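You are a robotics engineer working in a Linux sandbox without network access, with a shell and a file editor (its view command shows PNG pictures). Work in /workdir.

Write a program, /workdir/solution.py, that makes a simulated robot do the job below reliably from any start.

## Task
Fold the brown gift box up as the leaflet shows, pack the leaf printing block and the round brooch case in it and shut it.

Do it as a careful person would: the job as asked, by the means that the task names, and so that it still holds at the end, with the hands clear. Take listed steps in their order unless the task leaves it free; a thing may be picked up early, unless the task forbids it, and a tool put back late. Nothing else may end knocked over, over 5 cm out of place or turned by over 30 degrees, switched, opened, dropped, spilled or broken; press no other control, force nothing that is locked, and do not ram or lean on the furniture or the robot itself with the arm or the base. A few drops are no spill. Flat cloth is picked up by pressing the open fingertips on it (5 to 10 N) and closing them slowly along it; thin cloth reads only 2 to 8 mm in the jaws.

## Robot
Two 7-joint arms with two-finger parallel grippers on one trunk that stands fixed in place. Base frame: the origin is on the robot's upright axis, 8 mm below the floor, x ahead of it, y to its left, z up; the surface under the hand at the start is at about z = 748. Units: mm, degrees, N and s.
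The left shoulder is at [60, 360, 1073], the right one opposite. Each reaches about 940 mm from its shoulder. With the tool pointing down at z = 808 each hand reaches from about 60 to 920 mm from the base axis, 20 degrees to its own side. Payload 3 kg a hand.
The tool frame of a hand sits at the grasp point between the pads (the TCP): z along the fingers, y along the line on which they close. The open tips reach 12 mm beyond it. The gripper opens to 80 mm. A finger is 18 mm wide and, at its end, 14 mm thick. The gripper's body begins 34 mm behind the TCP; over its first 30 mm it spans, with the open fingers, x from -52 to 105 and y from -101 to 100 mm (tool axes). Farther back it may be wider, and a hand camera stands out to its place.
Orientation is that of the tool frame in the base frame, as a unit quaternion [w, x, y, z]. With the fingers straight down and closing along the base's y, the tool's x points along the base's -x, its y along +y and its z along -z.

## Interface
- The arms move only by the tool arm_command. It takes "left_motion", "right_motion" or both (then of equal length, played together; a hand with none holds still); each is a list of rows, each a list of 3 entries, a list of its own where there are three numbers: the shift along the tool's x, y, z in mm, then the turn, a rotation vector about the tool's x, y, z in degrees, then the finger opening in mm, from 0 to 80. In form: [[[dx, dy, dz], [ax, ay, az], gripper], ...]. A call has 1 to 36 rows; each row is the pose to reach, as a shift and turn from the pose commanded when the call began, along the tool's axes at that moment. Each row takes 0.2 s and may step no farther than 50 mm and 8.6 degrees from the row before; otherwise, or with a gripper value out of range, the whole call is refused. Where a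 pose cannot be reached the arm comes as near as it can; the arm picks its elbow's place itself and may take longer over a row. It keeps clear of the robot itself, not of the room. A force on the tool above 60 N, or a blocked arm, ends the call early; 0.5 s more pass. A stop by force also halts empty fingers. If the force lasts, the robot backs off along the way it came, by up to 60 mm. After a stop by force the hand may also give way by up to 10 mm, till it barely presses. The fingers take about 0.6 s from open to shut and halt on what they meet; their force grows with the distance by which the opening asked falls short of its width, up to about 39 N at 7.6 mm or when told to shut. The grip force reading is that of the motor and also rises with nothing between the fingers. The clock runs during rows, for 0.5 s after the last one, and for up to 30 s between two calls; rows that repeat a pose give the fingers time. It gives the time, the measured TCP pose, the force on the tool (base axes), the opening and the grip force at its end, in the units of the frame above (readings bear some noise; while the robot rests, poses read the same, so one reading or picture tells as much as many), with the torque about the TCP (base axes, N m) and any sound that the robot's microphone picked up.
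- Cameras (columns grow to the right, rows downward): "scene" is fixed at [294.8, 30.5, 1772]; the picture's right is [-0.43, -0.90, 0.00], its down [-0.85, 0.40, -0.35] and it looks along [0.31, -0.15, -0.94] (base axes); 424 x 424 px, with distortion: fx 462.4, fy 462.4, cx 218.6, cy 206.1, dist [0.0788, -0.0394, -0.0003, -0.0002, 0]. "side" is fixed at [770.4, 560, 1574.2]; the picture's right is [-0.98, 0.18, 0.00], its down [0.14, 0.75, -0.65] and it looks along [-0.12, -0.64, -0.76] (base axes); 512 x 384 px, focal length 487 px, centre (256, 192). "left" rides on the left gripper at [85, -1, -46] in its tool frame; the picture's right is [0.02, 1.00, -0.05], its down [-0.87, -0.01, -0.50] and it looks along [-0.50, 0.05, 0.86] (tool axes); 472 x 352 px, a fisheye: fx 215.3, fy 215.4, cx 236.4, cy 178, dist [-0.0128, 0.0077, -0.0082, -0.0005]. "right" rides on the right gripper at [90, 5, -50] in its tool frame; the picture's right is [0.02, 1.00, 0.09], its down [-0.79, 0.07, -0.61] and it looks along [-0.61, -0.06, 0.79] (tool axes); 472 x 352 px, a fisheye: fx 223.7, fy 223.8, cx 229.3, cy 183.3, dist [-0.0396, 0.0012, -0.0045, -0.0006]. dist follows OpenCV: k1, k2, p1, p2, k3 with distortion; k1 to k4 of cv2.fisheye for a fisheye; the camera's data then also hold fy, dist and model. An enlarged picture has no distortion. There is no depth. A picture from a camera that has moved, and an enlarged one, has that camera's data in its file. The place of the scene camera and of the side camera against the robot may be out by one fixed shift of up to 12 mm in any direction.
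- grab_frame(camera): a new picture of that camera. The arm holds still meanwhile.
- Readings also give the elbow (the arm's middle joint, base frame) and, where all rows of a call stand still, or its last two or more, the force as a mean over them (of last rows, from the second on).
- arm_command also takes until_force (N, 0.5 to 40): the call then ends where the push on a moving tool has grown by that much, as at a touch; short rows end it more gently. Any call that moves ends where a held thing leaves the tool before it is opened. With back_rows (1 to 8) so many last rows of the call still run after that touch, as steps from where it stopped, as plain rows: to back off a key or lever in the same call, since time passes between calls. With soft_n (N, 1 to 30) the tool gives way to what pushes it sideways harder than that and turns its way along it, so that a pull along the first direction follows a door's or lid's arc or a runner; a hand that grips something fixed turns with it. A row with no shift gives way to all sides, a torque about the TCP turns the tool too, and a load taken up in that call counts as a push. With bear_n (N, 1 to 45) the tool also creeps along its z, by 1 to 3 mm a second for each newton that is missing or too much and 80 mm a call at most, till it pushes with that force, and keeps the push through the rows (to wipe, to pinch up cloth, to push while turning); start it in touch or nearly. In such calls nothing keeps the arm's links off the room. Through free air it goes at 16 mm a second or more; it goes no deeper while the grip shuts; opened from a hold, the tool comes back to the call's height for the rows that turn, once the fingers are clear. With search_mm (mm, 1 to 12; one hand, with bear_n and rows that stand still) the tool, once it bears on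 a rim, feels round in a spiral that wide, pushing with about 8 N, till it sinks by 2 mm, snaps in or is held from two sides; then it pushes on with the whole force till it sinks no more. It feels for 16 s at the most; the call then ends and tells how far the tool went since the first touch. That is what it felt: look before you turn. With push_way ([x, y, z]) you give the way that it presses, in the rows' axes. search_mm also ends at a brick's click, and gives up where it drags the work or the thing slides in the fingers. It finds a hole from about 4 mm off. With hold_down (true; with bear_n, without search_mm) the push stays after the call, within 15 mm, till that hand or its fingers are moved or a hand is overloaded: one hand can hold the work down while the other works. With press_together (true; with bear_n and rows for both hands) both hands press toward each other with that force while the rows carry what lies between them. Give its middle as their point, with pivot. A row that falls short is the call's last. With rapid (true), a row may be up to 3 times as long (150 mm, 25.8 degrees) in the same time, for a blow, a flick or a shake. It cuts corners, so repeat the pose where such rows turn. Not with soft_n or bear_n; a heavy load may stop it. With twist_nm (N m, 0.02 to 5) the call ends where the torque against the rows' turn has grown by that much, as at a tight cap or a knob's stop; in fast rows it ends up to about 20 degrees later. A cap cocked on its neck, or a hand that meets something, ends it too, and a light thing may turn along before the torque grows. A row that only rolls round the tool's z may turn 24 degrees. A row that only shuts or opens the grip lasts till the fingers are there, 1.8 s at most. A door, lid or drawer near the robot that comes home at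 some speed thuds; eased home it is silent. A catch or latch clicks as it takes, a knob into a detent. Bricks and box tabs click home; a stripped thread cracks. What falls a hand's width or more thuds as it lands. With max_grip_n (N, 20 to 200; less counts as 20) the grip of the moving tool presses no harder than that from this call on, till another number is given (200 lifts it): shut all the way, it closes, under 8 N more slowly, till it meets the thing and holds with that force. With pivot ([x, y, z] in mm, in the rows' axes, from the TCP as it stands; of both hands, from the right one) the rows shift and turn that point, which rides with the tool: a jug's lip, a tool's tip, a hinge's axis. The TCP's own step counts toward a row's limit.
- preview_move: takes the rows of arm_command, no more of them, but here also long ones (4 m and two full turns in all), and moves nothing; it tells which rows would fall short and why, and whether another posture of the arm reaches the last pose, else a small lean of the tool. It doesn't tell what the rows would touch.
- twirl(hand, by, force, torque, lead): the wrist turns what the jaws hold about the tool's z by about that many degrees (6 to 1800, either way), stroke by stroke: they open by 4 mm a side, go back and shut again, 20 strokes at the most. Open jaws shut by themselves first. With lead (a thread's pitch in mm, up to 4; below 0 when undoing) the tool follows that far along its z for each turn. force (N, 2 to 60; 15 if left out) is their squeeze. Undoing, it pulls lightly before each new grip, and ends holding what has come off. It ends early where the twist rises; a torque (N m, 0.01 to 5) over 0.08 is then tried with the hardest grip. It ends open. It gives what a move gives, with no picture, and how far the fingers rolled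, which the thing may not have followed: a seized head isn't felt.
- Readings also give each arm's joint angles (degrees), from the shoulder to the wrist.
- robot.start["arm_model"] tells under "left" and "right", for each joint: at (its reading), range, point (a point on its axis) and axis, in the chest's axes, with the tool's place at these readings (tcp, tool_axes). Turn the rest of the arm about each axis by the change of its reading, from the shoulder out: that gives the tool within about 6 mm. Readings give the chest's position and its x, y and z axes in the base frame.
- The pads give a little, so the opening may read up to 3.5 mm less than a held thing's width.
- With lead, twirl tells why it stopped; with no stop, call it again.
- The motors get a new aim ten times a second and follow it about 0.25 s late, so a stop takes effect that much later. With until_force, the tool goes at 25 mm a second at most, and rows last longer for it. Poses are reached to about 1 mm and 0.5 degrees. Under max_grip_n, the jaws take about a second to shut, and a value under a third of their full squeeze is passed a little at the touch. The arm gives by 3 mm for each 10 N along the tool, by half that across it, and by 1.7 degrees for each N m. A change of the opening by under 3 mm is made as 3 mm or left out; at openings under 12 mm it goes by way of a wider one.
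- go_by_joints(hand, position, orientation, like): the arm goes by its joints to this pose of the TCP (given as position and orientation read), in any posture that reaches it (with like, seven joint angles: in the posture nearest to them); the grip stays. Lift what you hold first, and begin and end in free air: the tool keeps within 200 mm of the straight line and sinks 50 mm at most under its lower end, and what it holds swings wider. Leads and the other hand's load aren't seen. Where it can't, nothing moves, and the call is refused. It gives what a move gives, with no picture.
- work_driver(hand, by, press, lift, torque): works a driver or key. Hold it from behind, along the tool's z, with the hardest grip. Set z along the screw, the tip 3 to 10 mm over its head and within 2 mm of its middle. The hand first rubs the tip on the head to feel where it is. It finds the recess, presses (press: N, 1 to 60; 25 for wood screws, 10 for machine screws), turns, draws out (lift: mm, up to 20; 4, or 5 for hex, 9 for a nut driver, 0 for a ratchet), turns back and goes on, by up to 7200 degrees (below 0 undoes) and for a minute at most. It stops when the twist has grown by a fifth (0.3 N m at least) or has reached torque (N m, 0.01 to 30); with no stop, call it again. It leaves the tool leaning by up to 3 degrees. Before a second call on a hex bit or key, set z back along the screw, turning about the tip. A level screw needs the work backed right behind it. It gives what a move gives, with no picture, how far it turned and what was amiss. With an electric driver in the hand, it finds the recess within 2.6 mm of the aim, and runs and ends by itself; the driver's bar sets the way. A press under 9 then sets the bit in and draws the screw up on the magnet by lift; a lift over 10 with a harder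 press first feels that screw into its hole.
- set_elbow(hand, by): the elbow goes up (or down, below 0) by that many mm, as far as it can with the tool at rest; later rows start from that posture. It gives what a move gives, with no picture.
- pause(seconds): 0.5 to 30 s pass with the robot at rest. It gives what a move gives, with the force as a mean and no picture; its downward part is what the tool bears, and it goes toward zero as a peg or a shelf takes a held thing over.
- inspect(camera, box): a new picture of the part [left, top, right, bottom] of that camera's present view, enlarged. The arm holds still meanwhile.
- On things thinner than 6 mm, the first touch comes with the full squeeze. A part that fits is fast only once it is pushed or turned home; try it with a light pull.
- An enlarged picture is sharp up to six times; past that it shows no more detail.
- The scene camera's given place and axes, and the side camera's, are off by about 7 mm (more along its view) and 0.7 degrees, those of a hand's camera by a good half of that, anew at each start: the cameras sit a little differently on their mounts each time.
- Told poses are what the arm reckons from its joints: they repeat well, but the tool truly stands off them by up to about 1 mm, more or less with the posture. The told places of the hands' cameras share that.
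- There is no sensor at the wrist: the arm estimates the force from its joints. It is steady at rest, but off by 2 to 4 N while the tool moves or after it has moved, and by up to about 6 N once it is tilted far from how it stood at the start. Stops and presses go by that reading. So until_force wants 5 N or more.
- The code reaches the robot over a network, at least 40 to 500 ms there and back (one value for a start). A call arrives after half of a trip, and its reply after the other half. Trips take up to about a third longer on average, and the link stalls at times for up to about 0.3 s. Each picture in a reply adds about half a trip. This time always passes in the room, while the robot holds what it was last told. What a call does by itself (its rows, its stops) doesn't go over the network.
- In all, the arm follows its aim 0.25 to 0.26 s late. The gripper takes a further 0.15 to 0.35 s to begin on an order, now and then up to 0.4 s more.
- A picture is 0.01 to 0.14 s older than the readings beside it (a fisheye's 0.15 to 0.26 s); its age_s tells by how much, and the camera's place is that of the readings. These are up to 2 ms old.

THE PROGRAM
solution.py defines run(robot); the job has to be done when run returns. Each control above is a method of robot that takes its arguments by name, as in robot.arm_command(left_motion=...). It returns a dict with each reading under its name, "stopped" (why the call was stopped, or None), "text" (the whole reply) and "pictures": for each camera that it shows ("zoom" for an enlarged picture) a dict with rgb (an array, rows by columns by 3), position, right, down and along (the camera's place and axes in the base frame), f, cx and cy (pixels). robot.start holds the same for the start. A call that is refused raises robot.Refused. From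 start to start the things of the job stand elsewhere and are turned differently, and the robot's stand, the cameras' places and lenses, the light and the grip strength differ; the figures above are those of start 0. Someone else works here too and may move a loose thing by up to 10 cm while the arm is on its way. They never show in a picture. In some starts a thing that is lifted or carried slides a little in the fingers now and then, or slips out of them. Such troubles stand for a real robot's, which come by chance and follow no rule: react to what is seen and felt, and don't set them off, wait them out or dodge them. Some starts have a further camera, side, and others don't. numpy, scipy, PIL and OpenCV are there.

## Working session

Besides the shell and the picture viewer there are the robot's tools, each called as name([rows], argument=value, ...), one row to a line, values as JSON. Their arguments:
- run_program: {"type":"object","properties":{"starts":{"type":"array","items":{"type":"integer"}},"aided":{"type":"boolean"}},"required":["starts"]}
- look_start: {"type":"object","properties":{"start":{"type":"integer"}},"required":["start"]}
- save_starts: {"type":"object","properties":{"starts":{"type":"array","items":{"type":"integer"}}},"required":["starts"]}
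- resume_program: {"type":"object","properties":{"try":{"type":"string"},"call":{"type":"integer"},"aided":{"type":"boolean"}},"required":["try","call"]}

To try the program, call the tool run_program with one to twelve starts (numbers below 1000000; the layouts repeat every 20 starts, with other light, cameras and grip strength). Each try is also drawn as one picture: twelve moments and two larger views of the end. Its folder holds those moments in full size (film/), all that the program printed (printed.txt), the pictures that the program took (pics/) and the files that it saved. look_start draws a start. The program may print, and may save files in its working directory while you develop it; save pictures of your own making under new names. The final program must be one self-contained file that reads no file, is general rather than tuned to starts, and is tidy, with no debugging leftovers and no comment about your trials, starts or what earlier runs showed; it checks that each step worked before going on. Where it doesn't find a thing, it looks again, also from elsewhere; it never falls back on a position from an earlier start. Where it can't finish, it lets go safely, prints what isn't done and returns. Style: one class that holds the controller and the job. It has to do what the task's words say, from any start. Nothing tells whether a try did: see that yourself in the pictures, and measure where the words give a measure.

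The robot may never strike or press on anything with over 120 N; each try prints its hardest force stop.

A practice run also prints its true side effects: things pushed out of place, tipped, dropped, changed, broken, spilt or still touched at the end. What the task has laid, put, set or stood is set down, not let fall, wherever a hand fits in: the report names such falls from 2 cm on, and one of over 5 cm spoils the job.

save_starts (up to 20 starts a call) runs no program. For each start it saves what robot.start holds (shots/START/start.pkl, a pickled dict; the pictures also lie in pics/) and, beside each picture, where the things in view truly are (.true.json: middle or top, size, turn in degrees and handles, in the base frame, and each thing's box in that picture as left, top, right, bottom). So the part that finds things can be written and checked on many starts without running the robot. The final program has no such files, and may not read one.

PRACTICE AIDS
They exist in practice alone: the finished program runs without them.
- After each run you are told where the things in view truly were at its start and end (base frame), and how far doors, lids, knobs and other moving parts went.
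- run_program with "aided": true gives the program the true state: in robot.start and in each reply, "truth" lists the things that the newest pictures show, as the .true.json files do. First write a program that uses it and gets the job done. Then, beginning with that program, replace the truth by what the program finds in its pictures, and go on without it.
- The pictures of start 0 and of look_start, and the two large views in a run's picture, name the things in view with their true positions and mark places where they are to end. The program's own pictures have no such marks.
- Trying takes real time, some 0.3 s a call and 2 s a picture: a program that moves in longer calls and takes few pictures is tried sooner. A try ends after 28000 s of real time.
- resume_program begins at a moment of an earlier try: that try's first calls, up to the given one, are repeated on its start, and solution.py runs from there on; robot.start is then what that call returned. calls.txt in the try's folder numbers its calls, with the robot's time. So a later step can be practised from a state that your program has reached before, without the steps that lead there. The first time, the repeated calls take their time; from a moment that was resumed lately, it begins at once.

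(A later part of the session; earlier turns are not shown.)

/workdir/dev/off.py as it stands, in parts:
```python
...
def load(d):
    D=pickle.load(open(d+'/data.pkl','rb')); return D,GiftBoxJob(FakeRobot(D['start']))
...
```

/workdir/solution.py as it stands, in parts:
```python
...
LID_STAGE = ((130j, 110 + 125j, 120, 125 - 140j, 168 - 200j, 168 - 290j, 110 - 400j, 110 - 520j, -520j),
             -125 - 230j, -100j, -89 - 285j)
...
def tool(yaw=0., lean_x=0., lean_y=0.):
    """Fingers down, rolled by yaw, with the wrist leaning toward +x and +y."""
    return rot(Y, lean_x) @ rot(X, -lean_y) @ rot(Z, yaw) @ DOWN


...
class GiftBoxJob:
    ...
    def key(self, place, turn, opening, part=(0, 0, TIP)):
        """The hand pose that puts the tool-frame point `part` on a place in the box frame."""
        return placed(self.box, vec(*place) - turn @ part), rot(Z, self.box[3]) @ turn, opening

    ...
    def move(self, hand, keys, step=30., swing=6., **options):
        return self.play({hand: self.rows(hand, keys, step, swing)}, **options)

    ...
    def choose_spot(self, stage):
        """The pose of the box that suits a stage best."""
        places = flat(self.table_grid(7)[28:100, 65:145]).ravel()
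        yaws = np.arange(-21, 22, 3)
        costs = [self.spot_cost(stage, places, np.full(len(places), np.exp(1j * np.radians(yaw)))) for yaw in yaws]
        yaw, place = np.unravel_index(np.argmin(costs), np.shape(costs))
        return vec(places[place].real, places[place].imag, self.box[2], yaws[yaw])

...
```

```bash
cd /workdir && cat dev/src/e_fold.py dev/src/f_pack.py; echo ------; cat dev/m2.py dev/dbg.py dev/mk.sh dev/lg.sh
```

```text
    # ---------------------------------------------------------------- folding

    def hold(self, hand, y, lean=15, opening=80, height=110):
        """Pin the card to the table at y with two fingertips, the wrist leaning to the hand's own side."""
        own = HANDS[hand]

        def at(z):
            return self.key((0, y, z), tool(-90 * own, 0, lean * own), opening, (9, 0, TIP))

        self.travel(hand, at(8), height)
        self.move(hand, [at(-6)], 4)
        self.move(hand, [at(3 - 9 * 34 / np.clip(self.force(hand)[2], 20, 34))], 4)
        self.pinning.add(hand)

    def hold_wall(self, lean):
        """Pin the tray down by the top of its front wall."""
        def at(z):
            return self.key((0, 83, z), tool(-90, 0, lean), 50, (1, 0, TIP))

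        self.travel('left', at(57))
        self.move('left', [at(41)], 4)

    def lag(self, hand, way):
        """How far a hand stays behind its aim along a way (base axes); this grows with what it pushes against."""
        return (self.aim[hand][0] - self.measured(hand)[0]) @ unit(way)

    def lift_edge(self, hand, width, pad, effort):
        """Get a panel off the table: push on its cut edge with a finger and lead it up. Tells whether it followed.

        pad(outward, up) is the hand pose that puts the finger's lower edge that far from the panel's crease.
        """
        def at(angle, push, dz=0.):
            return pad((width - push) * cos(angle) + .9 * sin(angle), 1.5 + (width - push) * sin(angle) - .9 * cos(angle) + dz)

        sink = -1.2 - effort / 2
        self.travel(hand, at(0, -7, 4))
        self.move(hand, [at(0, -7, sink), at(0, 5, sink)], 2.5)
        push = 5 + np.clip(1.3 * (5.3 + .7 * effort - self.lag(hand, at(0, 1)[0] - at(0, 0)[0])), -1, 7)
        self.move(hand, [at(0, push, sink)] * 2 + [at(angle, push + angle / 55) for angle in range(4, 61, 4)])
        return self.lag(hand, at(60, 1)[0] - at(60, 0)[0]) > 1.5

    def lift_wall(self, hand, name, y, effort):
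        side, own = name[1], HANDS[hand]
        crease, width = WALLS[name[0]]

        def pad(out, z):
            return self.key((side * (crease + out), y, z), tool(-90 * own, 2.5 * side, 22 * own), 80, (9, 40 * side * own, TIP))

        self.lift_edge(hand, width, pad, effort)
        self.move(hand, [pad(.64 * width + 6, .77 * width + 7), pad(.77 * width + 12, .64 * width + 11)], 8)

    @staticmethod
    def on_panel(width, angle, inset=10., gap=0.):
        """(outward, up) from a crease to where a fingertip bears on the outside of a panel that stands at that angle."""
        if angle > 90:
            return (width - inset) * cos(angle) + 1.5 * sin(angle), 1.5 + (width - inset) * sin(angle) - 1.5 * cos(angle)
        return (width * cos(angle) + 1.5 * sin(angle) + gap - 2 * min(1, (90 - angle) / 30),
                max(6.5, 1.5 + width * sin(angle) - 1.5 * cos(angle) - inset))

    def overfold(self, hand, at, start, top):
        """Push a panel over to the angle top and keep it there while its crease takes the set."""
        self.travel(hand, at(start, 12))
        self.move(hand, [at(angle) for angle in np.linspace(start, top, 18)])
        self.wait(SET_TIME)
        self.move(hand, [at(angle) for angle in np.linspace(top, .45 * top, 7)])

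    def fold_wall(self, hand, name, y, top):
        side, own = name[1], HANDS[hand]
        crease, width = WALLS[name[0]]

        def at(angle, gap=0.):
            out, z = self.on_panel(width, angle, gap=gap)
            return self.key((side * (crease + out), y, z), tool(-90 * own, 0, 18 * own), 76, (9, 38 * side * own, TIP))

        self.overfold(hand, at, self.folds[name], top)
        self.folds[name] = top * self.kept

    def lift_walls(self, hand, kind, y, eye):
        names = [(kind, 1), (kind, -1)]
        for effort in range(5):
            lying = [name for name in names if self.folds.get(name, 0) < 14]
            if not lying:
                return
            for name in lying:
                self.lift_wall(hand, name, y, effort)
                self.folds[name] = 15
            self.locate(hand, eye, names)
        raise RuntimeError(f'a {kind} does not come off the table')

    def set_walls(self, hand, kind, y, eye, wanted):
        """Overfold both sides or both wings till they rest at about the wanted angle."""
        names = [(kind, 1), (kind, -1)]
        for name in names:
            for _ in range(3):
                top = min(wanted / self.kept, 162)
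                self.fold_wall(hand, name, y, top)
                self.locate(hand, eye, names)
                if self.folds[name] > .4 * top:
                    self.kept = self.folds[name] / top
                if self.folds[name] > wanted - 4:
                    break
            if self.folds[name] < wanted - 15:
                raise RuntimeError(f'a {kind} does not stay up')

    def fold_sides(self):
        self.hold('left', 62, 22)
        self.locate('right', -225)
        self.lift_walls('right', 'side', -10, -225)
        self.hold('left', 167)
        self.locate('right', -210, [('side', 1), ('side', -1)])
        self.set_walls('right', 'side', 30, -210, 85)

    def turn_ear(self, hand, side):
        """Take an ear between the fingers and roll the hand about the ear's crease."""
        end = HANDS[hand]
        sense, crease, top = side * end, vec(side * 76.8, end * 78.3, 31), min(88 / self.kept, 156)
        middle = self.easy_roll(hand, placed(self.box, crease)) - self.box[3]
        roll = min((-270, -90, 90, 270), key=lambda r: abs(r + sense * 78 - middle))

        def at(angle, opening, out=0.):
            place = crease + rot(Z, sense * angle) @ vec(0, end * 41, 0) + side * out * X
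            return self.key(place, tool(roll + sense * angle), opening)

        start = self.folds.get(('ear', side, end), 0)
        out = 1 + 35 * cos(self.folds['side', side])
        self.travel(hand, at(start, 40, out + 2))
        self.move(hand, [at(start, 14, out)] * 2 + [at(start, 0, out / 2)] * 4)
        self.move(hand, [at(angle, 0) for angle in np.linspace(start, top, 21)], swing=8.5)
        self.wait(6)
        self.move(hand, [at(angle, 0) for angle in np.linspace(top, 85, 10)], swing=8.5)
        self.grip(hand, 30)
        self.folds['ear', side, end] = 86

    def fold_ears(self, hand):
        ears = [('ear', side, HANDS[hand]) for side in (1, -1)]
        if hand == 'left':
            self.hold('right', -168)
            self.locate(hand, 210, [('side', 1), ('side', -1)])
        for _ in range(3):
            for ear in ears:
                if self.folds.get(ear, 0) < 50:
                    self.turn_ear(hand, ear[1])
            self.locate(hand, 210 * HANDS[hand], [('side', 1), ('side', -1)] + ears)
            if all(self.folds[ear] >= 50 for ear in ears):
                return
        raise RuntimeError('an ear does not stay in')

    def pinch_end(self, hand, crease, width, effort):
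        """Raise the last panel at the hand's end of the blank by 62 degrees and take it between the fingers."""
        end = HANDS[hand]

        def way(angle):
            return vec(0, end * cos(angle), sin(angle))

        def knuckle(out, z):
            return self.key((0, crease + end * out, z), tool(), 0, (0, -14 * end, TIP))

        def under(angle, along, opening, shift=(0, 0, 0)):
            place = vec(0, crease, 1.5) + along * way(angle) + 1.5 * way(angle - 90) + shift
            return self.key(place, tool(0, 0, end * angle * 28 / 62), opening, (0, end * opening / 2, TIP))

        if not any(self.lift_edge(hand, width, knuckle, effort + more) for more in range(5)):
            raise RuntimeError('an end of the blank does not come off the table')
        self.move(hand, [self.shifted(hand, (0, end * 10, 14))], 8)
        self.move(hand, [under(22, width, width + 8, (0, end * 9, z)) for z in (40, 40, 40, 25, -7)], 8)
        self.move(hand, [under(angle, width, width + 8, -2 * end * Y - 10 * way(90 - .45 * angle)) for angle in range(22, 63, 4)])
        self.move(hand, [under(62, width - 19, opening) for opening in (44, 36, 28, 20, 12, 3)], 4)
        self.grip(hand, 0)

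    def fold_front(self, hand='left'):
        """Pull the front wall up, then roll its top and the inner wall over the ears."""
        def pulled(wall):
            inner = 62 + wall * 28 / 90
            place = vec(0, 81.5, 1.5) + rot(X, wall) @ (52.5 * Y) + rot(X, inner) @ (33 * Y)
            return self.key(place, tool(0, 0, 90 - inner), 0)

        def outer_pad(y, z, lean, opening):
            return self.key((0, y, z), tool(0, 0, lean), opening, (0, max(opening, 10) / 2, TIP))

        self.hold('right', -115)
        self.locate(hand, 230)
        self.pinch_end(hand, 134, 52, -1)
        self.move(hand, [pulled(wall) for wall in np.linspace(0, 90, 16)])
        self.wait(SET_TIME)
        self.move(hand, [pulled(wall) for wall in np.linspace(90, 55, 6)])
        self.grip(hand, 34)
        self.move(hand, [outer_pad(*k, 34) for k in ((180, 105, 20), (210, 85, 25), (198, 45, 28))], 15)
        self.move(hand, [outer_pad(*k, 34) for k in ((142, 48, 30), (122, 46, 30), (101, 42, 30), (83, 40, 28), (83, 40, 10))], 5, 3)
        self.move(hand, [outer_pad(*k) for k in ((83, 34, 0, 30), (83, 16, 0, 28))], 5, 3)
        for opening in (18, 12, 0):
            self.move(hand, [outer_pad(83, 16, 0, opening)] * 3, 2)

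    def lock_front(self, hand='left'):
        """Drag the pinched inner wall down, then press on the wall's top with the palm till both tabs click home."""
        def inner_pad(y, z, lean, opening):
            return self.key((0, y, z), tool(0, 0, lean), opening, (0, -max(opening, 10) / 2, TIP))

        for more, opening in ((0, 16), (2, 13), (4, 16), (4, 11)):
            self.move(hand, [inner_pad(73, 15, 0, 0)] * 4 + [inner_pad(73, -more, 0, 0)], 2)
            self.move(hand, [inner_pad(73, 10, 0, 0)] + [inner_pad(73, 10, 0, opening)] * 3, 4)
            for y, z, lean in ((75, 4, -2), (76, -1, -4), (77, -5, -6), (78, -8, -8), (78, -10 - more, -10)):
                if self.force(hand)[2] < 40:
                    self.move(hand, [inner_pad(y, z, lean, opening)], 2)
            self.wait(5)
            self.move(hand, [inner_pad(73, 8, 0, opening)], 4)
            if self.clicks >= 2:
                break
        else:
            raise RuntimeError('the tabs do not click')
        self.move(hand, [inner_pad(63, 8, 0, 30)] * 3, 4)
        self.folds.update({name: 90 for name in ('front', 'top', 'inner', ('side', 1), ('side', -1), ('ear', 1, 1), ('ear', -1, 1))})

    def carry_tray(self, hand='left'):
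        """Pull the tray by its front wall to where both hands reach the lid."""
        goal = self.choose_spot([(0, 130), (120, 120), (140, 0), (185, -215), (185, -290), (110, -400), (110, -520), (0, -520)],
                                [(125, -255)], (0, -145))
        self.move(hand, [self.key((0, 78, 25), tool(), 30)])
        self.grip(hand, 4)
        self.park('right')
        self.box = goal
        self.move(hand, [self.key((0, 78, 26), tool(), 4)], 15, 4)
        self.grip(hand, 40)
        self.locate('right', -340)

    def raise_back(self, hand='right'):
        """Pull the back wall upright by the lid's flap, then lay the lid down again to fold its wings."""
        def way(angle):
            return vec(0, -cos(angle), sin(angle))

        def pulled(wall):
            flap = 62 + wall * 28 / 90
            return self.key(vec(0, -81.5, 1.5) + (202.2 + wall / 60) * way(wall) + 22 * way(flap), tool(0, 0, flap - 90), 0)

        self.hold('left', -145, 12, 70)
        self.locate(hand, -380)
        self.pinch_end(hand, -283.7, 41, -2)
        self.hold_wall(25)
        self.move(hand, [pulled(wall) for wall in np.linspace(3, 90, 25)])
        self.move(hand, [pulled(wall) for wall in np.linspace(87, -.5, 25)])
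        self.move('left', [self.key(vec(0, -81.5, 0) + rot(X, angle) @ vec(0, 166, 52), tool(-90, 0, 25), 80, (1, 0, TIP))
                           for angle in range(0, 34, 2)])
        self.hold('left', -145, 12, 70, 170)
        self.grip(hand, 70)
        self.folds['flap'] = 50
        self.locate(hand, -380, ['flap'])

    def fold_wings(self):
        self.lift_walls('right', 'wing', -225, -400)
        self.set_walls('right', 'wing', -245, -400, 92)

    def fold_flap(self):
        """Fold the flap only so far that it will still spring against the front wall and keep the lid shut."""
        def at(angle, gap=0.):
            out, z = self.on_panel(40.5, angle, gap=gap)
            return self.key((0, -283.7 - out, z), tool(90, 0, -15), 30, (-9, 0, TIP))

        self.overfold('right', at, self.folds['flap'] - 15, 62 / self.kept)
        self.folds['flap'] = 62
        self.locate('right', -380, ['flap'])

    def stand_lid(self, hand='right'):
        """Push the back wall up again and crease the lid's hinge, so that the lid stands open off the table."""
        def way(angle):
            return vec(0, -cos(angle), sin(angle))

        def at_end(angle, radius, depth, lean):
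            return self.key(vec(0, -81.5, 1.5) + radius * way(angle), tool(90, 0, -lean), 60, (-9, 0, TIP - depth))

        def on_lid(wall, lid, along, lean):
            place = vec(0, -81.5, 1.5) + 49 * way(wall) + along * way(lid) + 1.5 * way(lid - 90)
            return self.key(place, tool(90, 0, -lean), 60, (-9, 0, TIP))

        self.hold_wall(30)
        self.travel(hand, at_end(2, 222, 0, 18))
        self.move(hand, [at_end(*k) for k in ((2, 202, 0, 18), (10, 201, 10, 29), (20, 200, 17, 42), (32, 200, 25, 56))], 4, 3)
        way_up = [on_lid(*k) for k in ((40, 45, 130, 58), (52, 72, 125, 58), (54, 74, 45, 56), (72, 95, 47, 48))]
        self.move(hand, way_up + [on_lid(90, 115, 50, 40), on_lid(90, 125, 50, 34)], 6, 4)
        self.wait(SET_TIME)
        self.move(hand, way_up[::-1] + [on_lid(35, 35, 200, 50)], 10, 4)
        self.folds.update(back=45, lid=16)

    def shut_lid(self):
        """Roll the lid down with the right hand, one finger backing the wall, while the left tucks the flap in."""
        def behind(y, z, lean):
            return self.key((0, y, z), tool(0, 0, -lean), 80, (0, -40, TIP))

        def in_front(y, z):
            return self.key((0, y, z), tool(-90, 0, 40), 50, (-9, 0, TIP))

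        self.hold_wall(40)
        self.travel('right', behind(-390, 15, 20))
        self.move('right', [behind(*k) for k in ((-325, 15, 20), (-261, 15, 37), (-184, 15, 54), (-120, 28, 58), (-83, 41, 58))], 8, 4)
        self.move('right', [behind(-83, 41, 28)], 4, 2)
        self.move('left', [in_front(105, 66), in_front(105, 82)], 8)
        self.move('left', [in_front(85, 82), in_front(64, 78)], 3)
        steps = np.r_[np.linspace((64, 78, 28), (67, 67, 22), 6)[1:], np.linspace((67, 67, 22), (71, 67, 14), 6)]
        self.play({'left': [in_front(y, z) for y, z, _ in steps], 'right': [behind(-83, 41, lean) for _, _, lean in steps]})
        self.move('left', [in_front(100, 70)], 6)
        self.move('right', [behind(-83, 41, 7)], 4, 1)
        self.wait(10)
        self.move('right', [self.shifted('right', (0, -10, 60))], 10)
        self.folds = {name: 90 for name in PANELS if name[0] != 'tab' and name != 'floor'}

    # ---------------------------------------------------------------- packing

    def look_for(self, name, hand='left'):
        """Find one of the goods and look at it from straight above: its middle and heading in the box frame."""
        def local(point):
            return (point - self.box[:3]) @ rot(Z, self.box[3])

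        for place in ((0, 260, 400), (130, 260, 400), (-80, 150, 330), (60, 60, 380)):
            self.travel(hand, self.lookout(hand, place), 130)
            found = self.find_goods(self.photograph(hand))
            for _ in range(3):
                if name not in found:
                    break
                middle = found[name][0]
                self.travel(hand, self.lookout(hand, local(middle) + (-20, 0, 200), lean=10), 130)
                found = self.find_goods(self.photograph(hand))
                if name in found and np.linalg.norm(found[name][0] - middle) < 25:
                    return local(found[name][0]), found[name][1] - self.box[3]
        raise RuntimeError(f'the {name} is not to be found')

    def pack(self, name, place, hand='left'):
        middle, roll = self.look_for(name)
        roll = wrap(2 * roll + 90) / 2 - 45 if name == 'block' else -90
        self.travel(hand, self.key(middle + 40 * Z, tool(roll), 70))
        self.touch(hand, self.key(middle - 5 * Z, tool(roll), 70))
        support = self.spot(hand)[2]
        self.move(hand, [self.key(middle + (support + 5) * Z, tool(roll), 70)])
        self.grip(hand, 0)
        width = self.reading[hand + '_width']
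        turn = tool(0 if name == 'block' else -90)
        self.travel(hand, self.key((*place, 20), turn, 0), 78)
        self.touch(hand, self.key((*place, 0), turn, 0))
        self.grip(hand, width + 9)
        self.move(hand, [self.shifted(hand, 70 * Z)], 15)

------
RESUME=None
FROM='survey'; TO=None
def main(j):
    steps='survey() feel_table() push_blank() calibrate_cameras() fold_sides() fold_ears("right") fold_ears("left") fold_front() lock_front() carry_tray() raise_back() fold_wings() fold_flap() stand_lid() pack("block",(0,-25)) pack("case",(0,33)) shut_lid()'.split()
    a=[s.startswith(FROM) for s in steps].index(True)
    for s in steps[a:]:
        if TO and s.startswith(TO): return
        j.log('STEP',s); eval('j.'+s)
    j.park('left'); j.park('right'); j.wait(10)
    j.travel('right',j.lookout('right',(-150,0,250),0,-10)); j.fit([j.photograph('right')],['lid'])

import pickle, traceback, glob
np.set_printoptions(precision=1, suppress=True, linewidth=200)
AB={'left side':'Ls','right side':'Rs','left front ear':'Lfe','right front ear':'Rfe','left back ear':'Lbe','right back ear':'Rbe','front wall':'fw','wall top':'wt','inner wall':'iw','back wall':'bw','lid':'lid','left lid wing':'Lw','right lid wing':'Rw','lid flap':'fl'}
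def truebox(T):
    if 'brown gift box' not in T: return np.full(4,np.nan)
    b=T['brown gift box']; P=[b['centre'][:2]];Q=[(0,0)]
    for k,q in (('front wall',(0,81.5)),('back wall',(0,-81.5)),('left side',(76.5,0)),('right side',(-76.5,0))):
        if k in T: P.append(T[k]['pivot'][:2]);Q.append(q)
    if all(abs(T[k]['now'])<3 for k in ('lid','back wall') if k in T):
        for k,q in (('lid',(0,-130.5)),('lid flap',(0,-283.7))):
            if k in T: P.append(T[k]['pivot'][:2]);Q.append(q)
    if len(P)<3: return vec(*b['centre'][:2],b['foot_top_z'][0],wrap(b['yaw']-180))
    P=np.array(P)@(1,1j);Q=np.array(Q)@(1,1j); r=((P-P.mean())*(Q-Q.mean()).conj()).sum(); r/=abs(r); o=P.mean()-r*Q.mean()
    return vec(o.real,o.imag,b['foot_top_z'][0],np.degrees(np.angle(r)))
class Spy:
    def __init__(s,robot): s.r=robot; s.start=robot.start; s.n=0; s.T={}; s.note(robot.start); s.job=None; s.states={}
    def note(s,r):
        if r.get('truth'): s.T={t['name'].replace('brown gift box ',''):t for t in r['truth']}
        return r
    def __getattr__(s,k):
        def f(**kw):
            if s.job: s.states[s.n]=s.job.state()
            s.n+=1; return s.note(getattr(s.r,k)(**kw))
        return f
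class Dbg(GiftBoxJob):
    SKIP=('robot','reading','lens','D','last','logf','clearance')
    def __init__(s,robot,resume=None):
        s.logf=open('log.txt','w'); s.last={}
        spy=Spy(robot)
        if resume:
            D=pickle.load(open(glob.glob(f'/workdir/runs/{resume[0]}/data.pkl')[0],'rb')); spy.start=D['start']
        super().__init__(spy); s.D={'start':spy.start,'views':[]}
        if resume:
            s.__dict__.update(pickle.loads(D['states'][resume[1]])); s.clearance=D['clearance']; spy.n=resume[1]; spy.states=D['states']; s.wait(.5)
        spy.job=s
    def state(s): return pickle.dumps({k:v for k,v in s.__dict__.items() if k not in s.SKIP})
    def short(s):
        out=[]; T=s.robot.T
        for k,a in AB.items():
            if k in T and abs(T[k]['now']-s.last.get(k,0))>=1: out.append(f"{a}={T[k]['now']:.0f}"); s.last[k]=T[k]['now']
        if 'brown gift box' in T:
            e=s.box-truebox(T)
            if np.abs(e-s.last.get('e',99)).max()>1: out.append(f'err{e}'); s.last['e']=e
            if T['brown gift box']['tilt']!=s.last.get('t',0): s.last['t']=T['brown gift box']['tilt']; out.append(f"tilt{s.last['t']}")
        return ' '.join(out)
    def log(s,*a): print(s.robot.n,f"{s.reading['time_s']:.0f}s",*a,s.short(),file=s.logf,flush=True)
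    def where(s):
        return '/'.join(f.name for f in traceback.extract_stack() if hasattr(GiftBoxJob,f.name) and f.name not in ('take','play','move','run','fit','__init__'))
    def take(s,r):
        super().take(r); w=s.where()
        if 'photograph' in w or ('centre_elbow' in w and not r['stopped'] and s.robot.n>20): return
        ex=' | '.join(l for l in r['text'].split('\n') if not l.startswith(('left_','right_','chest','time_s','left joints','right joints')) and 'as much as was asked' not in l)
        h=s.last.get('h',[])
        s.log(w,*[f"{k[0]}{s.spot(k)} F{s.force(k).round()} w{r[k+'_width']}"+s.elb(k) for k in h],ex[:150])
    def play(s,paths,*a,**k):
        s.last['h']=list(paths); return super().play(paths,*a,**k)
    def develop(s,h,p):
        s.D['views'].append(dict(n=s.robot.n,tag=s.where(),hand=h,pic=p,T=s.robot.T,state=s.state())); return super().develop(h,p)
    def fit(s,views,creases=(),*a,**k):
        q=super().fit(views,creases,*a,**k)
        if a!=((12,6),): s.last.pop('e',0); s.log('  FIT',s.where(),s.box.round()[[0,1,3]],f"{q['all']:.2f}",*[round(s.folds[c]) for c in creases])
        return q
    def lag(s,h,w):
        v=super().lag(h,w); s.log('LAG',round(v,1)); return v
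    def elb(s,k):
        p,R=s.measured(k); o=flat(p-210*R[:,2])-SHOULDER[k]; e=((flat(vec(*s.reading[k+'_elbow']))-SHOULDER[k])/o*abs(o)).imag*HANDS[k]
        q=[h for h in s.pinning if h!=k and s.force(h)[2]<25]
        return (f' elb{e:.0f}' if abs(e)>90 else '')+''.join(f' WEAK{s.force(h)[2]:.0f}' for h in q)
    def dump(s):
        s.robot.states[s.robot.n]=s.state(); s.D['states']=s.robot.states; s.D['clearance']=getattr(s,'clearance',None); pickle.dump(s.D,open('data.pkl','wb'))
def run(robot):
    j=Dbg(robot,RESUME)
    try: main(j)
    except Exception as e:
        print('EXC',j.robot.n,repr(e)[:200]); j.log(traceback.format_exc())
    finally: j.dump()
RESUME=None
#!/bin/sh
# mk.sh [RUNDIR CALL FROM [TO]]
cd /workdir; cat dev/src/*.py dev/dbg.py dev/m2.py > solution.py
[ -n "$2" ] && echo "RESUME=('$1',$2); FROM='$3'; TO='$4'" >> solution.py
python3 -m py_compile solution.py
#!/bin/sh
# lg.sh RUNDIRPREFIX from to [all]
awk -v a=${2:-0} -v b=${3:-9999} '$1>=a && $1<=b' /workdir/runs/$1*/log.txt | grep -v '^  ' | grep -v "${4}travel [lr]\[[^=]*w[0-9.]*  *$" | sed 's/  */ /g; s/\[ /[/g; s/\. / /g; s/\.\]/]/g; s/ \]/]/g; s/^\([0-9]*\) [0-9]*s \([a-z_]*\/\)*\([a-z_]*\)/\1 \3/; s/ {}//g; s/FIT [a-z_/]*/FIT/; s/hand out of reach, approached as far as the arm can/OOR/; s/-0 /0 /g; s/\.0\([] ]\)/\1/g' | sed "s/the held thing left the tool; the commanded pose is now the measured one/HELD/; s/stopped in row/row/" | cut -c1-${C:-150}
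```

```bash
cd /workdir && python3 - <<'E'
p='dev/src/e_fold.py'; s=open(p).read()
a=s.index("        goal = self.choose_spot([(0, 130)"); b=s.index("        self.move(hand, [self.key((0, 78, 25), tool(), 30)])")
s=s[:a]+"        goal = self.choose_spot(LID_STAGE)\n"+s[b:]
open(p,'w').write(s)
E
ls runs | tail -8; dev/mk.sh 041_start35 212 lock_front; tail -3 solution.py
```

```text
040_start26
040_start33
040_start35
041_start26
041_start33
041_start35
042_start35
043_start35
    j.park('left'); j.park('right'); j.wait(10)
    j.travel('right',j.lookout('right',(-150,0,250),0,-10)); j.fit([j.photograph('right')],['lid'])
RESUME=('041_start35',212); FROM='lock_front'; TO=''
```

resume_program(try="041_start35", call=212, aided=true)

```text
start 35: the program ran to its end; ended at 972 s after 146 calls; force stops 0; side effects: none; picture: runs/044_start35/film.png
truly, at the start (base frame, mm): brown gift box middle [494.0, 13.0, 746.0], turned -134.0 degrees; leaf printing block middle [563.0, 298.0, 766.0], turned 80.0 degrees; brown gift box inside top [495.0, 12.0, 748.0], turned -134.0 degrees; round brooch case middle [595.0, 192.0, 765.0], turned -64.0 degrees; brown gift box back wall middle [570.0, -62.0, 746.0], turned to -0.0 degrees (shut 90.0, open 0.0); brown gift box right back ear middle [499.0, -133.0, 746.0], turned to 0.0 degrees (shut 90.0, open 0.0); brown gift box lid middle [642.0, -132.0, 746.0], turned to 0.0 degrees (shut 90.0, open 0.0); brown gift box right lid wing middle [580.0, -199.0, 746.0], turned to 0.0 degrees (shut 90.0, open 0.0); brown gift box right side middle [423.0, -59.0, 746.0], turned to -0.0 degrees (shut 90.0, open 0.0); brown gift box left back ear middle [640.0, 11.0, 746.0], turned to 0.0 degrees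 (shut 90.0, open 0.0); brown gift box left lid wing middle [708.0, -70.0, 746.0], turned to 0.0 degrees (shut 90.0, open 0.0); brown gift box left side middle [565.0, 85.0, 746.0], turned to -0.0 degrees (shut 90.0, open 0.0); goods board middle [572.0, 255.0, 751.0], turned 30.0 degrees; brown gift box lid flap middle [711.0, -200.0, 746.0], turned to 0.0 degrees (shut 90.0, open 0.0); brown gift box front wall middle [418.0, 87.0, 746.0], turned to -0.0 degrees (shut 90.0, open 0.0); brown gift box right front ear middle [346.0, 16.0, 746.0], turned to -0.0 degrees (shut 90.0, open 0.0)
truly, at the end (base frame, mm): brown gift box middle [484.0, -23.0, 746.0], turned -175.0 degrees; leaf printing block middle [563.0, 298.0, 766.0], turned 80.0 degrees; brown gift box inside top [484.0, -25.0, 748.0], turned -175.0 degrees; round brooch case middle [595.0, 192.0, 765.0], turned -64.0 degrees; brown gift box lid flap middle [501.0, -222.0, 919.0], turned to 65.4 degrees (shut 90.0, open 0.0); brown gift box lid middle [498.0, -186.0, 840.0], turned to 12.5 degrees (shut 90.0, open 0.0); brown gift box left lid wing middle [568.0, -167.0, 854.0], turned to 91.1 degrees (shut 90.0, open 0.0); brown gift box right lid wing middle [425.0, -179.0, 854.0], turned to 88.9 degrees (shut 90.0, open 0.0); brown gift box back wall middle [493.0, -123.0, 763.0], turned to 41.2 degrees (shut 90.0, open 0.0); brown gift box left back ear middle [540.0, -98.0, 771.0], turned to 87.7 degrees (shut 90.0, open 0.0); brown gift box right back ear middle [442.0, -107.0, 771.0], turned to 86.0 degrees (shut 90.0, open 0.0); brown gift box left side middle [560.0, -16.0, 771.0], turned to 89.6 degrees (shut 90.0, open 0.0); brown gift box wall top middle [477.0, 55.0, 795.0], turned to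 92.7 degrees (shut 90.0, open 0.0); brown gift box inner wall middle [478.0, 51.0, 771.0], turned to 86.5 degrees (shut 90.0, open 0.0); brown gift box front wall middle [477.0, 59.0, 771.0], turned to 89.4 degrees (shut 90.0, open 0.0); brown gift box right side middle [408.0, -30.0, 771.0], turned to 89.6 degrees (shut 90.0, open 0.0)
truly, parts that move: brown gift box back wall turns from 90 (shut) to 0 (open) degrees: -0 at the start, -0 to 90.5 on the way, 41.2 at the end; brown gift box right back ear turns from 90 (shut) to 0 (open) degrees: 0 at the start, 0 to 90.1 on the way, 86 at the end; brown gift box lid turns from 90 (shut) to 0 (open) degrees: 0 at the start, 0 to 29.7 on the way, 12.5 at the end; brown gift box right lid wing turns from 90 (shut) to 0 (open) degrees: 0 at the start, 0 to 148.7 on the way, 88.9 at the end; brown gift box right side turns from 90 (shut) to 0 (open) degrees: -0 at the start, -0 to 89.7 on the way, 89.6 at the end; brown gift box left back ear turns from 90 (shut) to 0 (open) degrees: 0 at the start, 0 to 90.1 on the way, 87.7 at the end; brown gift box left lid wing turns from 90 (shut) to 0 (open) degrees: 0 at the start, 0 to 152.3 on the way, 91.1 at the end; brown gift box left side turns from 90 (shut) to 0 (open) degrees: -0 at the start, -0 to 89.7 on the way, 89.6 at the end
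EXC 358 RuntimeError('the block is not to be found')
```

```bash
cd /workdir && C=130 dev/lg.sh 044 228 360; ls runs/044_start35/pics | tail -12
```

```text
231 carry_tray l[0.4 77.4 25.4] F[-1 -2 -0] w9.6 
232 grip l[0.1 78.6 26.5] F[-1 -1 -0] w39.6 wt=93
236 FIT [495 -28 -0] 1.00 err[0.3 -1.4 -0.7 -0.1]
236 STEP raise_back() 
238 hold l[2.1 -155.6 5.1] F[0 1 14] w69.9 err[-1 -0.2 -0.7 -0.1]
239 hold l[2.6 -156.4 4.9] F[-2 3 25] w69.9 err[-1.7 0.9 -0.7 -0]
243 FIT [497 -30 -0] 0.62 err[-0.1 -1.3 -0.7 -0.1]
245 lift_edge r[0.5 -335.9 1] F[-1 -6 1] w0 
245 LAG 2.2 
246 lift_edge r[0.9 -318.2 32.7] F[1 -10 6] w0 fl=52 err[-0.4 -3.7 -0.7 -0.2]
246 LAG 4.5 
247 pinch_end r[-0.3 -325.1 43.8] F[-1 0 0] w0 fl=22 err[-0.8 -1.9 -0.7 -0.1]
248 pinch_end r[0.2 -306.7 13.4] F[-3 0 2] w49.2 
249 pinch_end r[0.1 -276.6 39.7] F[-2 -3 -1] w49.8 fl=61
250 pinch_end r[-0.4 -294.6 21.2] F[0 -1 2] w3.9 fl=58
251 grip r[-0.4 -294.6 21.2] F[0 -1 2] w3.6 
252 travel l[-2.3 -151.9 11.2] F[0 0 -0] w69.6 fl=56 err[1.6 -3.4 -0.7 -0.6]
256 hold_wall l[1.5 81.8 53] F[-4 1 29] w49.5 err[-0.4 -3.2 -0.7 -0.2]
257 raise_back r[-0.4 -80.8 228] F[0 -1 0] w2.4 Lbe=88 Rbe=88 lid=19 fl=-4 tilt1
258 raise_back r[0.3 -294.3 21.6] F[-2 4 8] w2.7 Rbe=86 lid=1 fl=59 tilt0
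259 raise_back l[-0.4 30.7 132.6] F[0 1 0] w80.1 err[-2.4 -1.2 -1.7 -0.2] tilt2
261 hold l[1.5 -154.6 5] F[-4 5 17] w69.9 fl=60 err[-4.8 0.4 -1.7 0.3]
262 hold l[1.8 -155.2 4.8] F[-4 7 27] w69.9 
263 grip r[1.2 -296.3 23] F[-2 2 4] w69 fl=30 err[-6 2.3 -1.7 0.4]
267 FIT [504 -34 -1] 0.61 27 err[0.3 -1.1 -1.7 -0.1]
267 STEP fold_wings() 
269 lift_edge r[70.4 -217.5 5.8] F[10 -1 1] w80.1 
269 LAG 2 
270 lift_edge r[52.9 -218.7 36.8] F[11 -3 3] w80.1 Lw=51 err[1.2 -0.5 -1.7 1]
270 LAG 5.6 
271 lift_wall r[75.3 -216.2 42.9] F[-1 0 1] w79.5 WEAK24 bw=1 Lw=22 err[0 -1.1 -0.7 0.1]
272 travel r[-81.3 -216 10] F[-1 1 0] w79.5 WEAK24 
273 lift_edge r[-72 -217.1 5.5] F[-10 0 7] w80.1 WEAK24 
273 LAG 3.5 
274 lift_edge r[-49.9 -216.3 35.1] F[-2 1 1] w79.5 WEAK23 
274 LAG 0.8 
275 lift_wall r[-76.6 -216.4 43.3] F[1 0 0] w79.5 WEAK22 
276 travel r[0.3 -307.3 226.1] F[0 0 1] w79.5 WEAK24 
279 FIT [504 -34 -1] 0.64 19 1 err[0.8 -1.3 -0.7 -0.3]
280 travel r[-81.2 -216.8 9.6] F[-1 -2 1] w79.5 WEAK24 
281 lift_edge r[-72.1 -216.9 5.5] F[-8 -1 8] w80.1 WEAK23 
281 LAG 3.6 
282 lift_edge r[-49.3 -216.4 33.9] F[0 -1 -0] w79.5 WEAK23 Rw=3
282 LAG 0.2 
283 lift_wall r[-75.6 -216.5 42.8] F[2 -1 1] w79.5 WEAK23 
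284 travel r[0.2 -307.2 226.4] F[-1 3 1] w79.5 WEAK24 err[1.9 -1.7 -0.7 -0.9]
287 FIT [503 -33 0] 0.65 20 5 err[1.1 -0.9 -0.7 -0.2]
288 travel r[-80.6 -216.1 9.9] F[0 1 0] w79.5 WEAK24 
289 lift_edge r[-72.3 -217.1 5.4] F[-11 -4 12] w80.1 WEAK24 
289 LAG 3.8 
290 lift_edge r[-52.4 -218.1 32.9] F[-9 -3 3] w80.1 WEAK23 Rw=45 err[2.5 -4.4 -0.7 -2.9]
290 LAG 1.5 
291 lift_wall r[-76.6 -216 42.7] F[-1 0 2] w79.5 WEAK24 Rw=18 err[5.3 -2.4 -0.7 -2.5]
292 travel r[0.7 -307.2 226.8] F[0 1 1] w79.5 WEAK25 
295 FIT [499 -32 2] 0.64 20 18 err[1 -1.1 -0.7 -0.3]
297 overfold r[5.7 -236.5 19.6] F[1 1 10] w75.3 WEAK25 Lw=152
298 wait r[5.6 -236.6 19.2] F[1 1 9] w75.6 WEAK25 
299 overfold r[46 -236.3 33.7] F[-1 0 1] w75.6 Lw=91
300 travel r[0.5 -306.9 226.1] F[-1 1 0] w79.5 WEAK25 
303 FIT [497 -32 2] 0.62 89 20 err[-1 -0.8 -0.7 0.1]
305 overfold r[-6.7 -236 22.9] F[-8 1 21] w77.4 WEAK23 Rw=139 err[-1.3 -2.2 -0.7 -0.8]
306 wait r[-6.3 -236.3 22.2] F[-6 1 20] w77.1 WEAK23 Rw=141
307 overfold r[-46.7 -237 33.7] F[0 1 1] w75.6 WEAK24 Rw=84 err[0.1 -1.2 -0.7 -0.9]
308 travel r[0 -306.6 226.2] F[0 0 1] w79.5 WEAK24 
311 FIT [497 -32 3] 0.61 89 82 err[0.6 -1.1 -0.7 -0.2]
312 travel r[-53.1 -236.3 35.7] F[-1 -1 2] w75.6 WEAK25 
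313 overfold r[-6.6 -236.7 22.3] F[-9 3 24] w77.4 WEAK23 Rw=144
314 wait r[-6.2 -236.6 21.6] F[-8 2 22] w77.1 WEAK23 Rw=146
315 overfold r[-46.4 -236.9 33.6] F[2 1 2] w75.6 WEAK24 Rw=87 err[3.2 -0.5 -0.7 -1.1]
316 travel r[0.8 -307.2 225.9] F[1 1 1] w79.5 WEAK24 
319 FIT [494 -33 4] 0.62 89 86 err[0.3 -1.4 -0.7 -0.1]
320 travel r[-50.4 -236.4 35.6] F[-1 0 1] w75.6 WEAK25 
321 overfold r[-6.3 -236.5 21.3] F[-9 1 16] w77.1 WEAK23 Rw=147
322 wait r[-6 -236.5 20.8] F[-8 1 14] w76.8 WEAK23 Rw=149
323 overfold r[-46.4 -236.8 33.4] F[2 2 1] w75.6 WEAK24 Rw=89 err[1.6 -0.8 -0.7 -0.5]
324 travel r[0.8 -306.8 226.1] F[0 0 0] w79.5 WEAK24 
327 FIT [492 -33 4] 0.62 89 87 err[-0.4 -1.3 -0.7 0]
327 STEP fold_flap() 
328 travel r[-0.8 -342.2 4.3] F[2 0 -0] w30.3 WEAK24 
329 overfold r[-0.1 -281.4 28.7] F[0 -5 3] w30.3 WEAK24 fl=111
330 wait r[-0.3 -281.4 28.4] F[1 -5 3] w30.3 WEAK24 
331 overfold r[-0.3 -316.3 20.2] F[2 1 2] w30.3 WEAK24 fl=65
332 travel r[1 -286.7 225.9] F[0 -1 1] w80.1 WEAK24 
335 FIT [493 -33 4] 0.57 63 err[1 -1.3 -0.7 -0.3]
335 STEP stand_lid() 
336 travel l[-7.1 -150.4 11.5] F[0 0 -1] w69.9 bw=3 lid=3 err[5.8 -4 -0.7 -0.2] tilt0
340 hold_wall l[1 81.6 53.7] F[-3 -1 35] w50.1 
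342 stand_lid r[-0.5 -235.2 86.2] F[-1 -1 0] w60 bw=25 lid=10
343 stand_lid r[-0.2 -110.4 84.8] F[-2 -1 1] w60 Rfe=91 Rbe=88 bw=65 lid=14 err[4.4 -3.9 -0.7 0.1] tilt2
344 stand_lid r[-0.4 -62.2 88] F[0 -3 3] w60 Rfe=90 Lbe=90 Rbe=90 bw=90 lid=30 tilt0
345 wait r[-0.3 -62 88] F[1 -3 2] w60 
346 stand_lid r[-0.1 -291.8 136.9] F[-2 -1 0] w60 Lbe=88 Rbe=86 lid=14
346 STEP pack("block",(0,-25)) 
347 travel l[72.1 257.6 318.2] F[0 0 2] w80.1 bw=41 lid=12 err[8.8 -10.3 -0.7 -1.1]
358 Traceback (most recent call last):
377_right.json
377_right.png
386_right.json
386_right.png
401_left.json
401_left.png
404_left.json
404_left.png
407_left.json
407_left.png
410_left.json
410_left.png
```

```bash
cd /workdir && cat dev/mont.py dev/off.py; python3 dev/mont.py 044 3 'pics/386*png' 'pics/401*png' 'pics/404*png' 'pics/407*png' 'pics/410*png' 'pics/377*png'
```

```text
#!/usr/bin/env python3
# mont.py runprefix cols names...  -> v/m.png
import sys,cv2,numpy as np,glob,os
cols=int(sys.argv[2]); fs=[]
for d in sorted(glob.glob(f'/workdir/runs/{sys.argv[1]}*')):
  for n in sys.argv[3:]:
    fs+=sorted(f for f in glob.glob(f'{d}/{n}.png'))
W=int(os.environ.get('W',min(1536//cols,600)))
ims=[]
for f in fs:
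    im=cv2.imread(f); im=cv2.resize(im,(W,int(W*im.shape[0]/im.shape[1])),interpolation=cv2.INTER_CUBIC if W>im.shape[1] else cv2.INTER_AREA)
    cv2.putText(im,f.split('/')[3][4:]+' '+os.path.basename(f)[:-4],(3,14),0,0.5,(0,255,255),1); ims.append(im)
rows=[]
for i in range(0,len(ims),cols):
    r=ims[i:i+cols]; H=max(x.shape[0] for x in r)
    r=[np.pad(x,((0,H-x.shape[0]),(0,0),(0,0))) for x in r]+[np.zeros((H,W,3),np.uint8)]*(cols-len(r))
    rows.append(np.hstack(r))
cv2.imwrite('/workdir/v/m.png',np.vstack(rows)); print(len(fs))
import pickle,glob,time,warnings,sys,numpy as np,cv2
exec(''.join(open(f).read() for f in sorted(glob.glob('/workdir/dev/src/*.py'))))
exec(open('/workdir/dev/dbg.py').read())
np.set_printoptions(precision=2,suppress=True,linewidth=200)
class FakeRobot:
    def __init__(s,start): s.start=start
def load(d):
    D=pickle.load(open(d+'/data.pkl','rb')); return D,GiftBoxJob(FakeRobot(D['start']))
def restore(j,st): j.__dict__.update(pickle.loads(st))
def runs(*pats): return [d for p in pats for d in sorted(glob.glob(f'/workdir/runs/{p}*')) if glob.glob(d+'/data.pkl')]
def tile(ims,n,name='/workdir/v/m.png'):
    ims=list(ims)+[ims[0]*0]*(-len(ims)%n); cv2.imwrite(name,np.vstack([np.hstack(ims[i:i+n]) for i in range(0,len(ims),n)]))Traceback (most recent call last):
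  File "/workdir/dev/mont.py", line 18, in <module>
    cv2.imwrite('/workdir/v/m.png',np.vstack(rows)); print(len(fs))
                                   ~~~~~~~~~^^^^^^
    return _nx.concatenate(arrs, 0, dtype=dtype, casting=casting)
           ~~~~~~~~~~~~~~~^^^^^^^^^^^^^^^^^^^^^^^^^^^^^^^^^^^^^^^
ValueError: need at least one array to concatenate
```

```bash
cd /workdir && W=472 python3 dev/mont.py 044 3 'pics/386*' 'pics/401*' 'pics/404*' 'pics/407*' 'pics/410*' 'pics/377*'
```

```text
6
```

View /workdir/v/m.png

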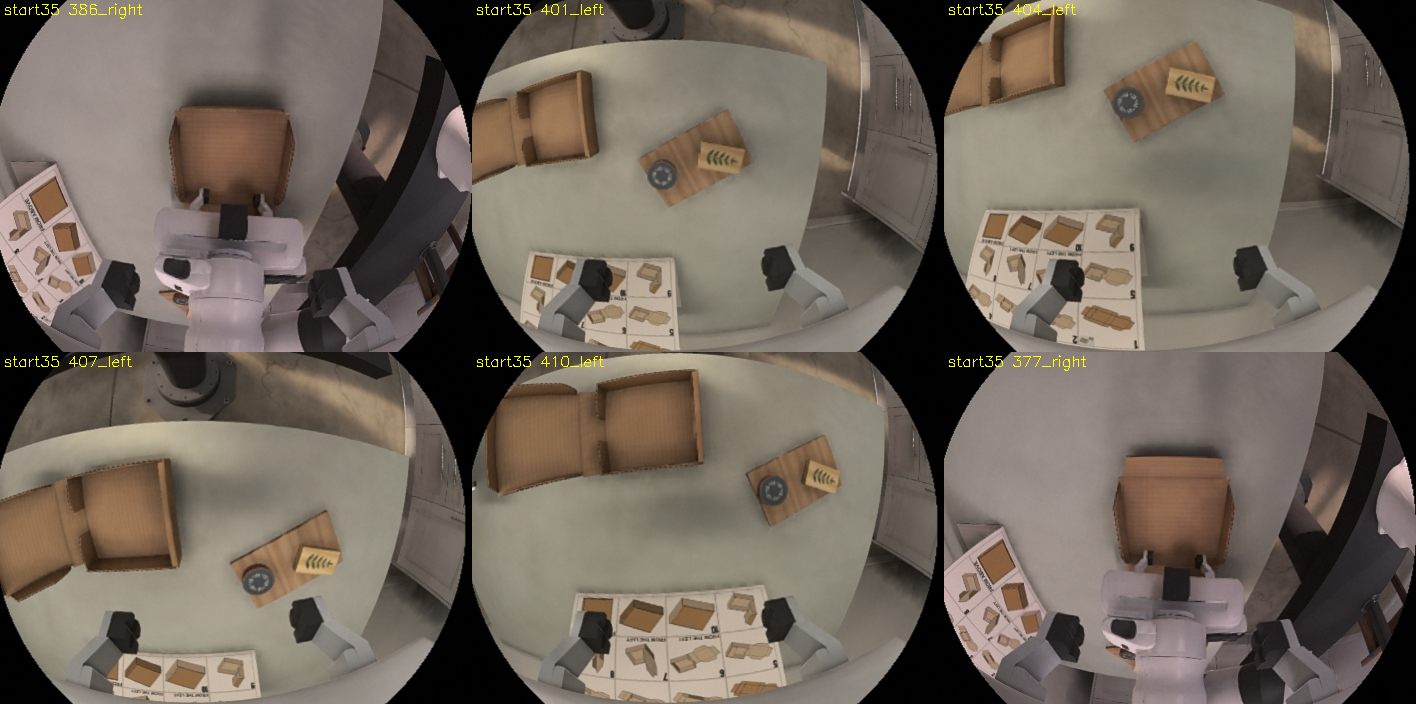

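save_starts(starts=[40,41,42,43,44,45,46,47,48,49,50,51,52,53,54,55,56,57,58,59])

```text
shots/40: start.pkl, pics/000_scene.true.json, pics/000_right.true.json, pics/000_left.true.json, pics/000_side.true.json
shots/41: start.pkl, pics/000_scene.true.json, pics/000_right.true.json, pics/000_left.true.json, pics/000_side.true.json
shots/42: start.pkl, pics/000_scene.true.json, pics/000_right.true.json, pics/000_left.true.json, pics/000_side.true.json
shots/43: start.pkl, pics/000_scene.true.json, pics/000_right.true.json, pics/000_left.true.json, pics/000_side.true.json
shots/44: start.pkl, pics/000_scene.true.json, pics/000_right.true.json, pics/000_left.true.json, pics/000_side.true.json
shots/45: start.pkl, pics/000_scene.true.json, pics/000_right.true.json, pics/000_left.true.json, pics/000_side.true.json
shots/46: start.pkl, pics/000_scene.true.json, pics/000_right.true.json, pics/000_left.true.json, pics/000_side.true.json
shots/47: start.pkl, pics/000_scene.true.json, pics/000_right.true.json, pics/000_left.true.json, pics/000_side.true.json
shots/48: start.pkl, pics/000_scene.true.json, pics/000_right.true.json, pics/000_left.true.json, pics/000_side.true.json
shots/49: start.pkl, pics/000_scene.true.json, pics/000_right.true.json, pics/000_left.true.json, pics/000_side.true.json
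shots/50: start.pkl, pics/000_scene.true.json, pics/000_right.true.json, pics/000_left.true.json, pics/000_side.true.json
shots/51: start.pkl, pics/000_scene.true.json, pics/000_right.true.json, pics/000_left.true.json, pics/000_side.true.json
shots/52: start.pkl, pics/000_scene.true.json, pics/000_right.true.json, pics/000_left.true.json, pics/000_side.true.json
shots/53: start.pkl, pics/000_scene.true.json, pics/000_right.true.json, pics/000_left.true.json, pics/000_side.true.json
shots/54: start.pkl, pics/000_scene.true.json, pics/000_right.true.json, pics/000_left.true.json, pics/000_side.true.json
shots/55: start.pkl, pics/000_scene.true.json, pics/000_right.true.json, pics/000_left.true.json, pics/000_side.true.json
shots/56: start.pkl, pics/000_scene.true.json, pics/000_right.true.json, pics/000_left.true.json, pics/000_side.true.json
shots/57: start.pkl, pics/000_scene.true.json, pics/000_right.true.json, pics/000_left.true.json, pics/000_side.true.json
shots/58: start.pkl, pics/000_scene.true.json, pics/000_right.true.json, pics/000_left.true.json, pics/000_side.true.json
shots/59: start.pkl, pics/000_scene.true.json, pics/000_right.true.json, pics/000_left.true.json, pics/000_side.true.json
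```

```bash
cd /workdir && ls shots | wc -l; ls shots/40/pics; python3 - <<'E'
import json
T=json.load(open('/workdir/shots/40/pics/000_scene.true.json'))
T=T if isinstance(T,list) else T.get('things',T)
for t in T:
    if any(k in t['name'] for k in ('block','case','board')): print(t)
E
```

```text
40
000_left.json
000_left.png
000_left.true.json
000_right.json
000_right.png
000_right.true.json
000_scene.json
000_scene.png
000_scene.true.json
000_side.json
000_side.png
000_side.true.json
{'name': 'leaf printing block', 'centre': [658.0, 158.0, 769.0], 'size': [72.0, 44.0, 18.0], 'yaw': -32.0, 'tilt': 0, 'foot_top_z': [760.0, 778.0], 'box': [77, 227, 105, 263]}
{'name': 'round brooch case', 'centre': [561.0, 231.0, 768.0], 'size': [58.0, 58.0, 16.0], 'yaw': 146.0, 'tilt': 0, 'foot_top_z': [760.0, 776.0], 'box': [71, 294, 83, 314]}
{'name': 'goods board', 'centre': [618.0, 183.0, 754.0], 'size': [111.0, 210.0, 12.0], 'yaw': -122.0, 'tilt': 0, 'foot_top_z': [748.0, 760.0], 'box': [68, 220, 125, 323]}
```

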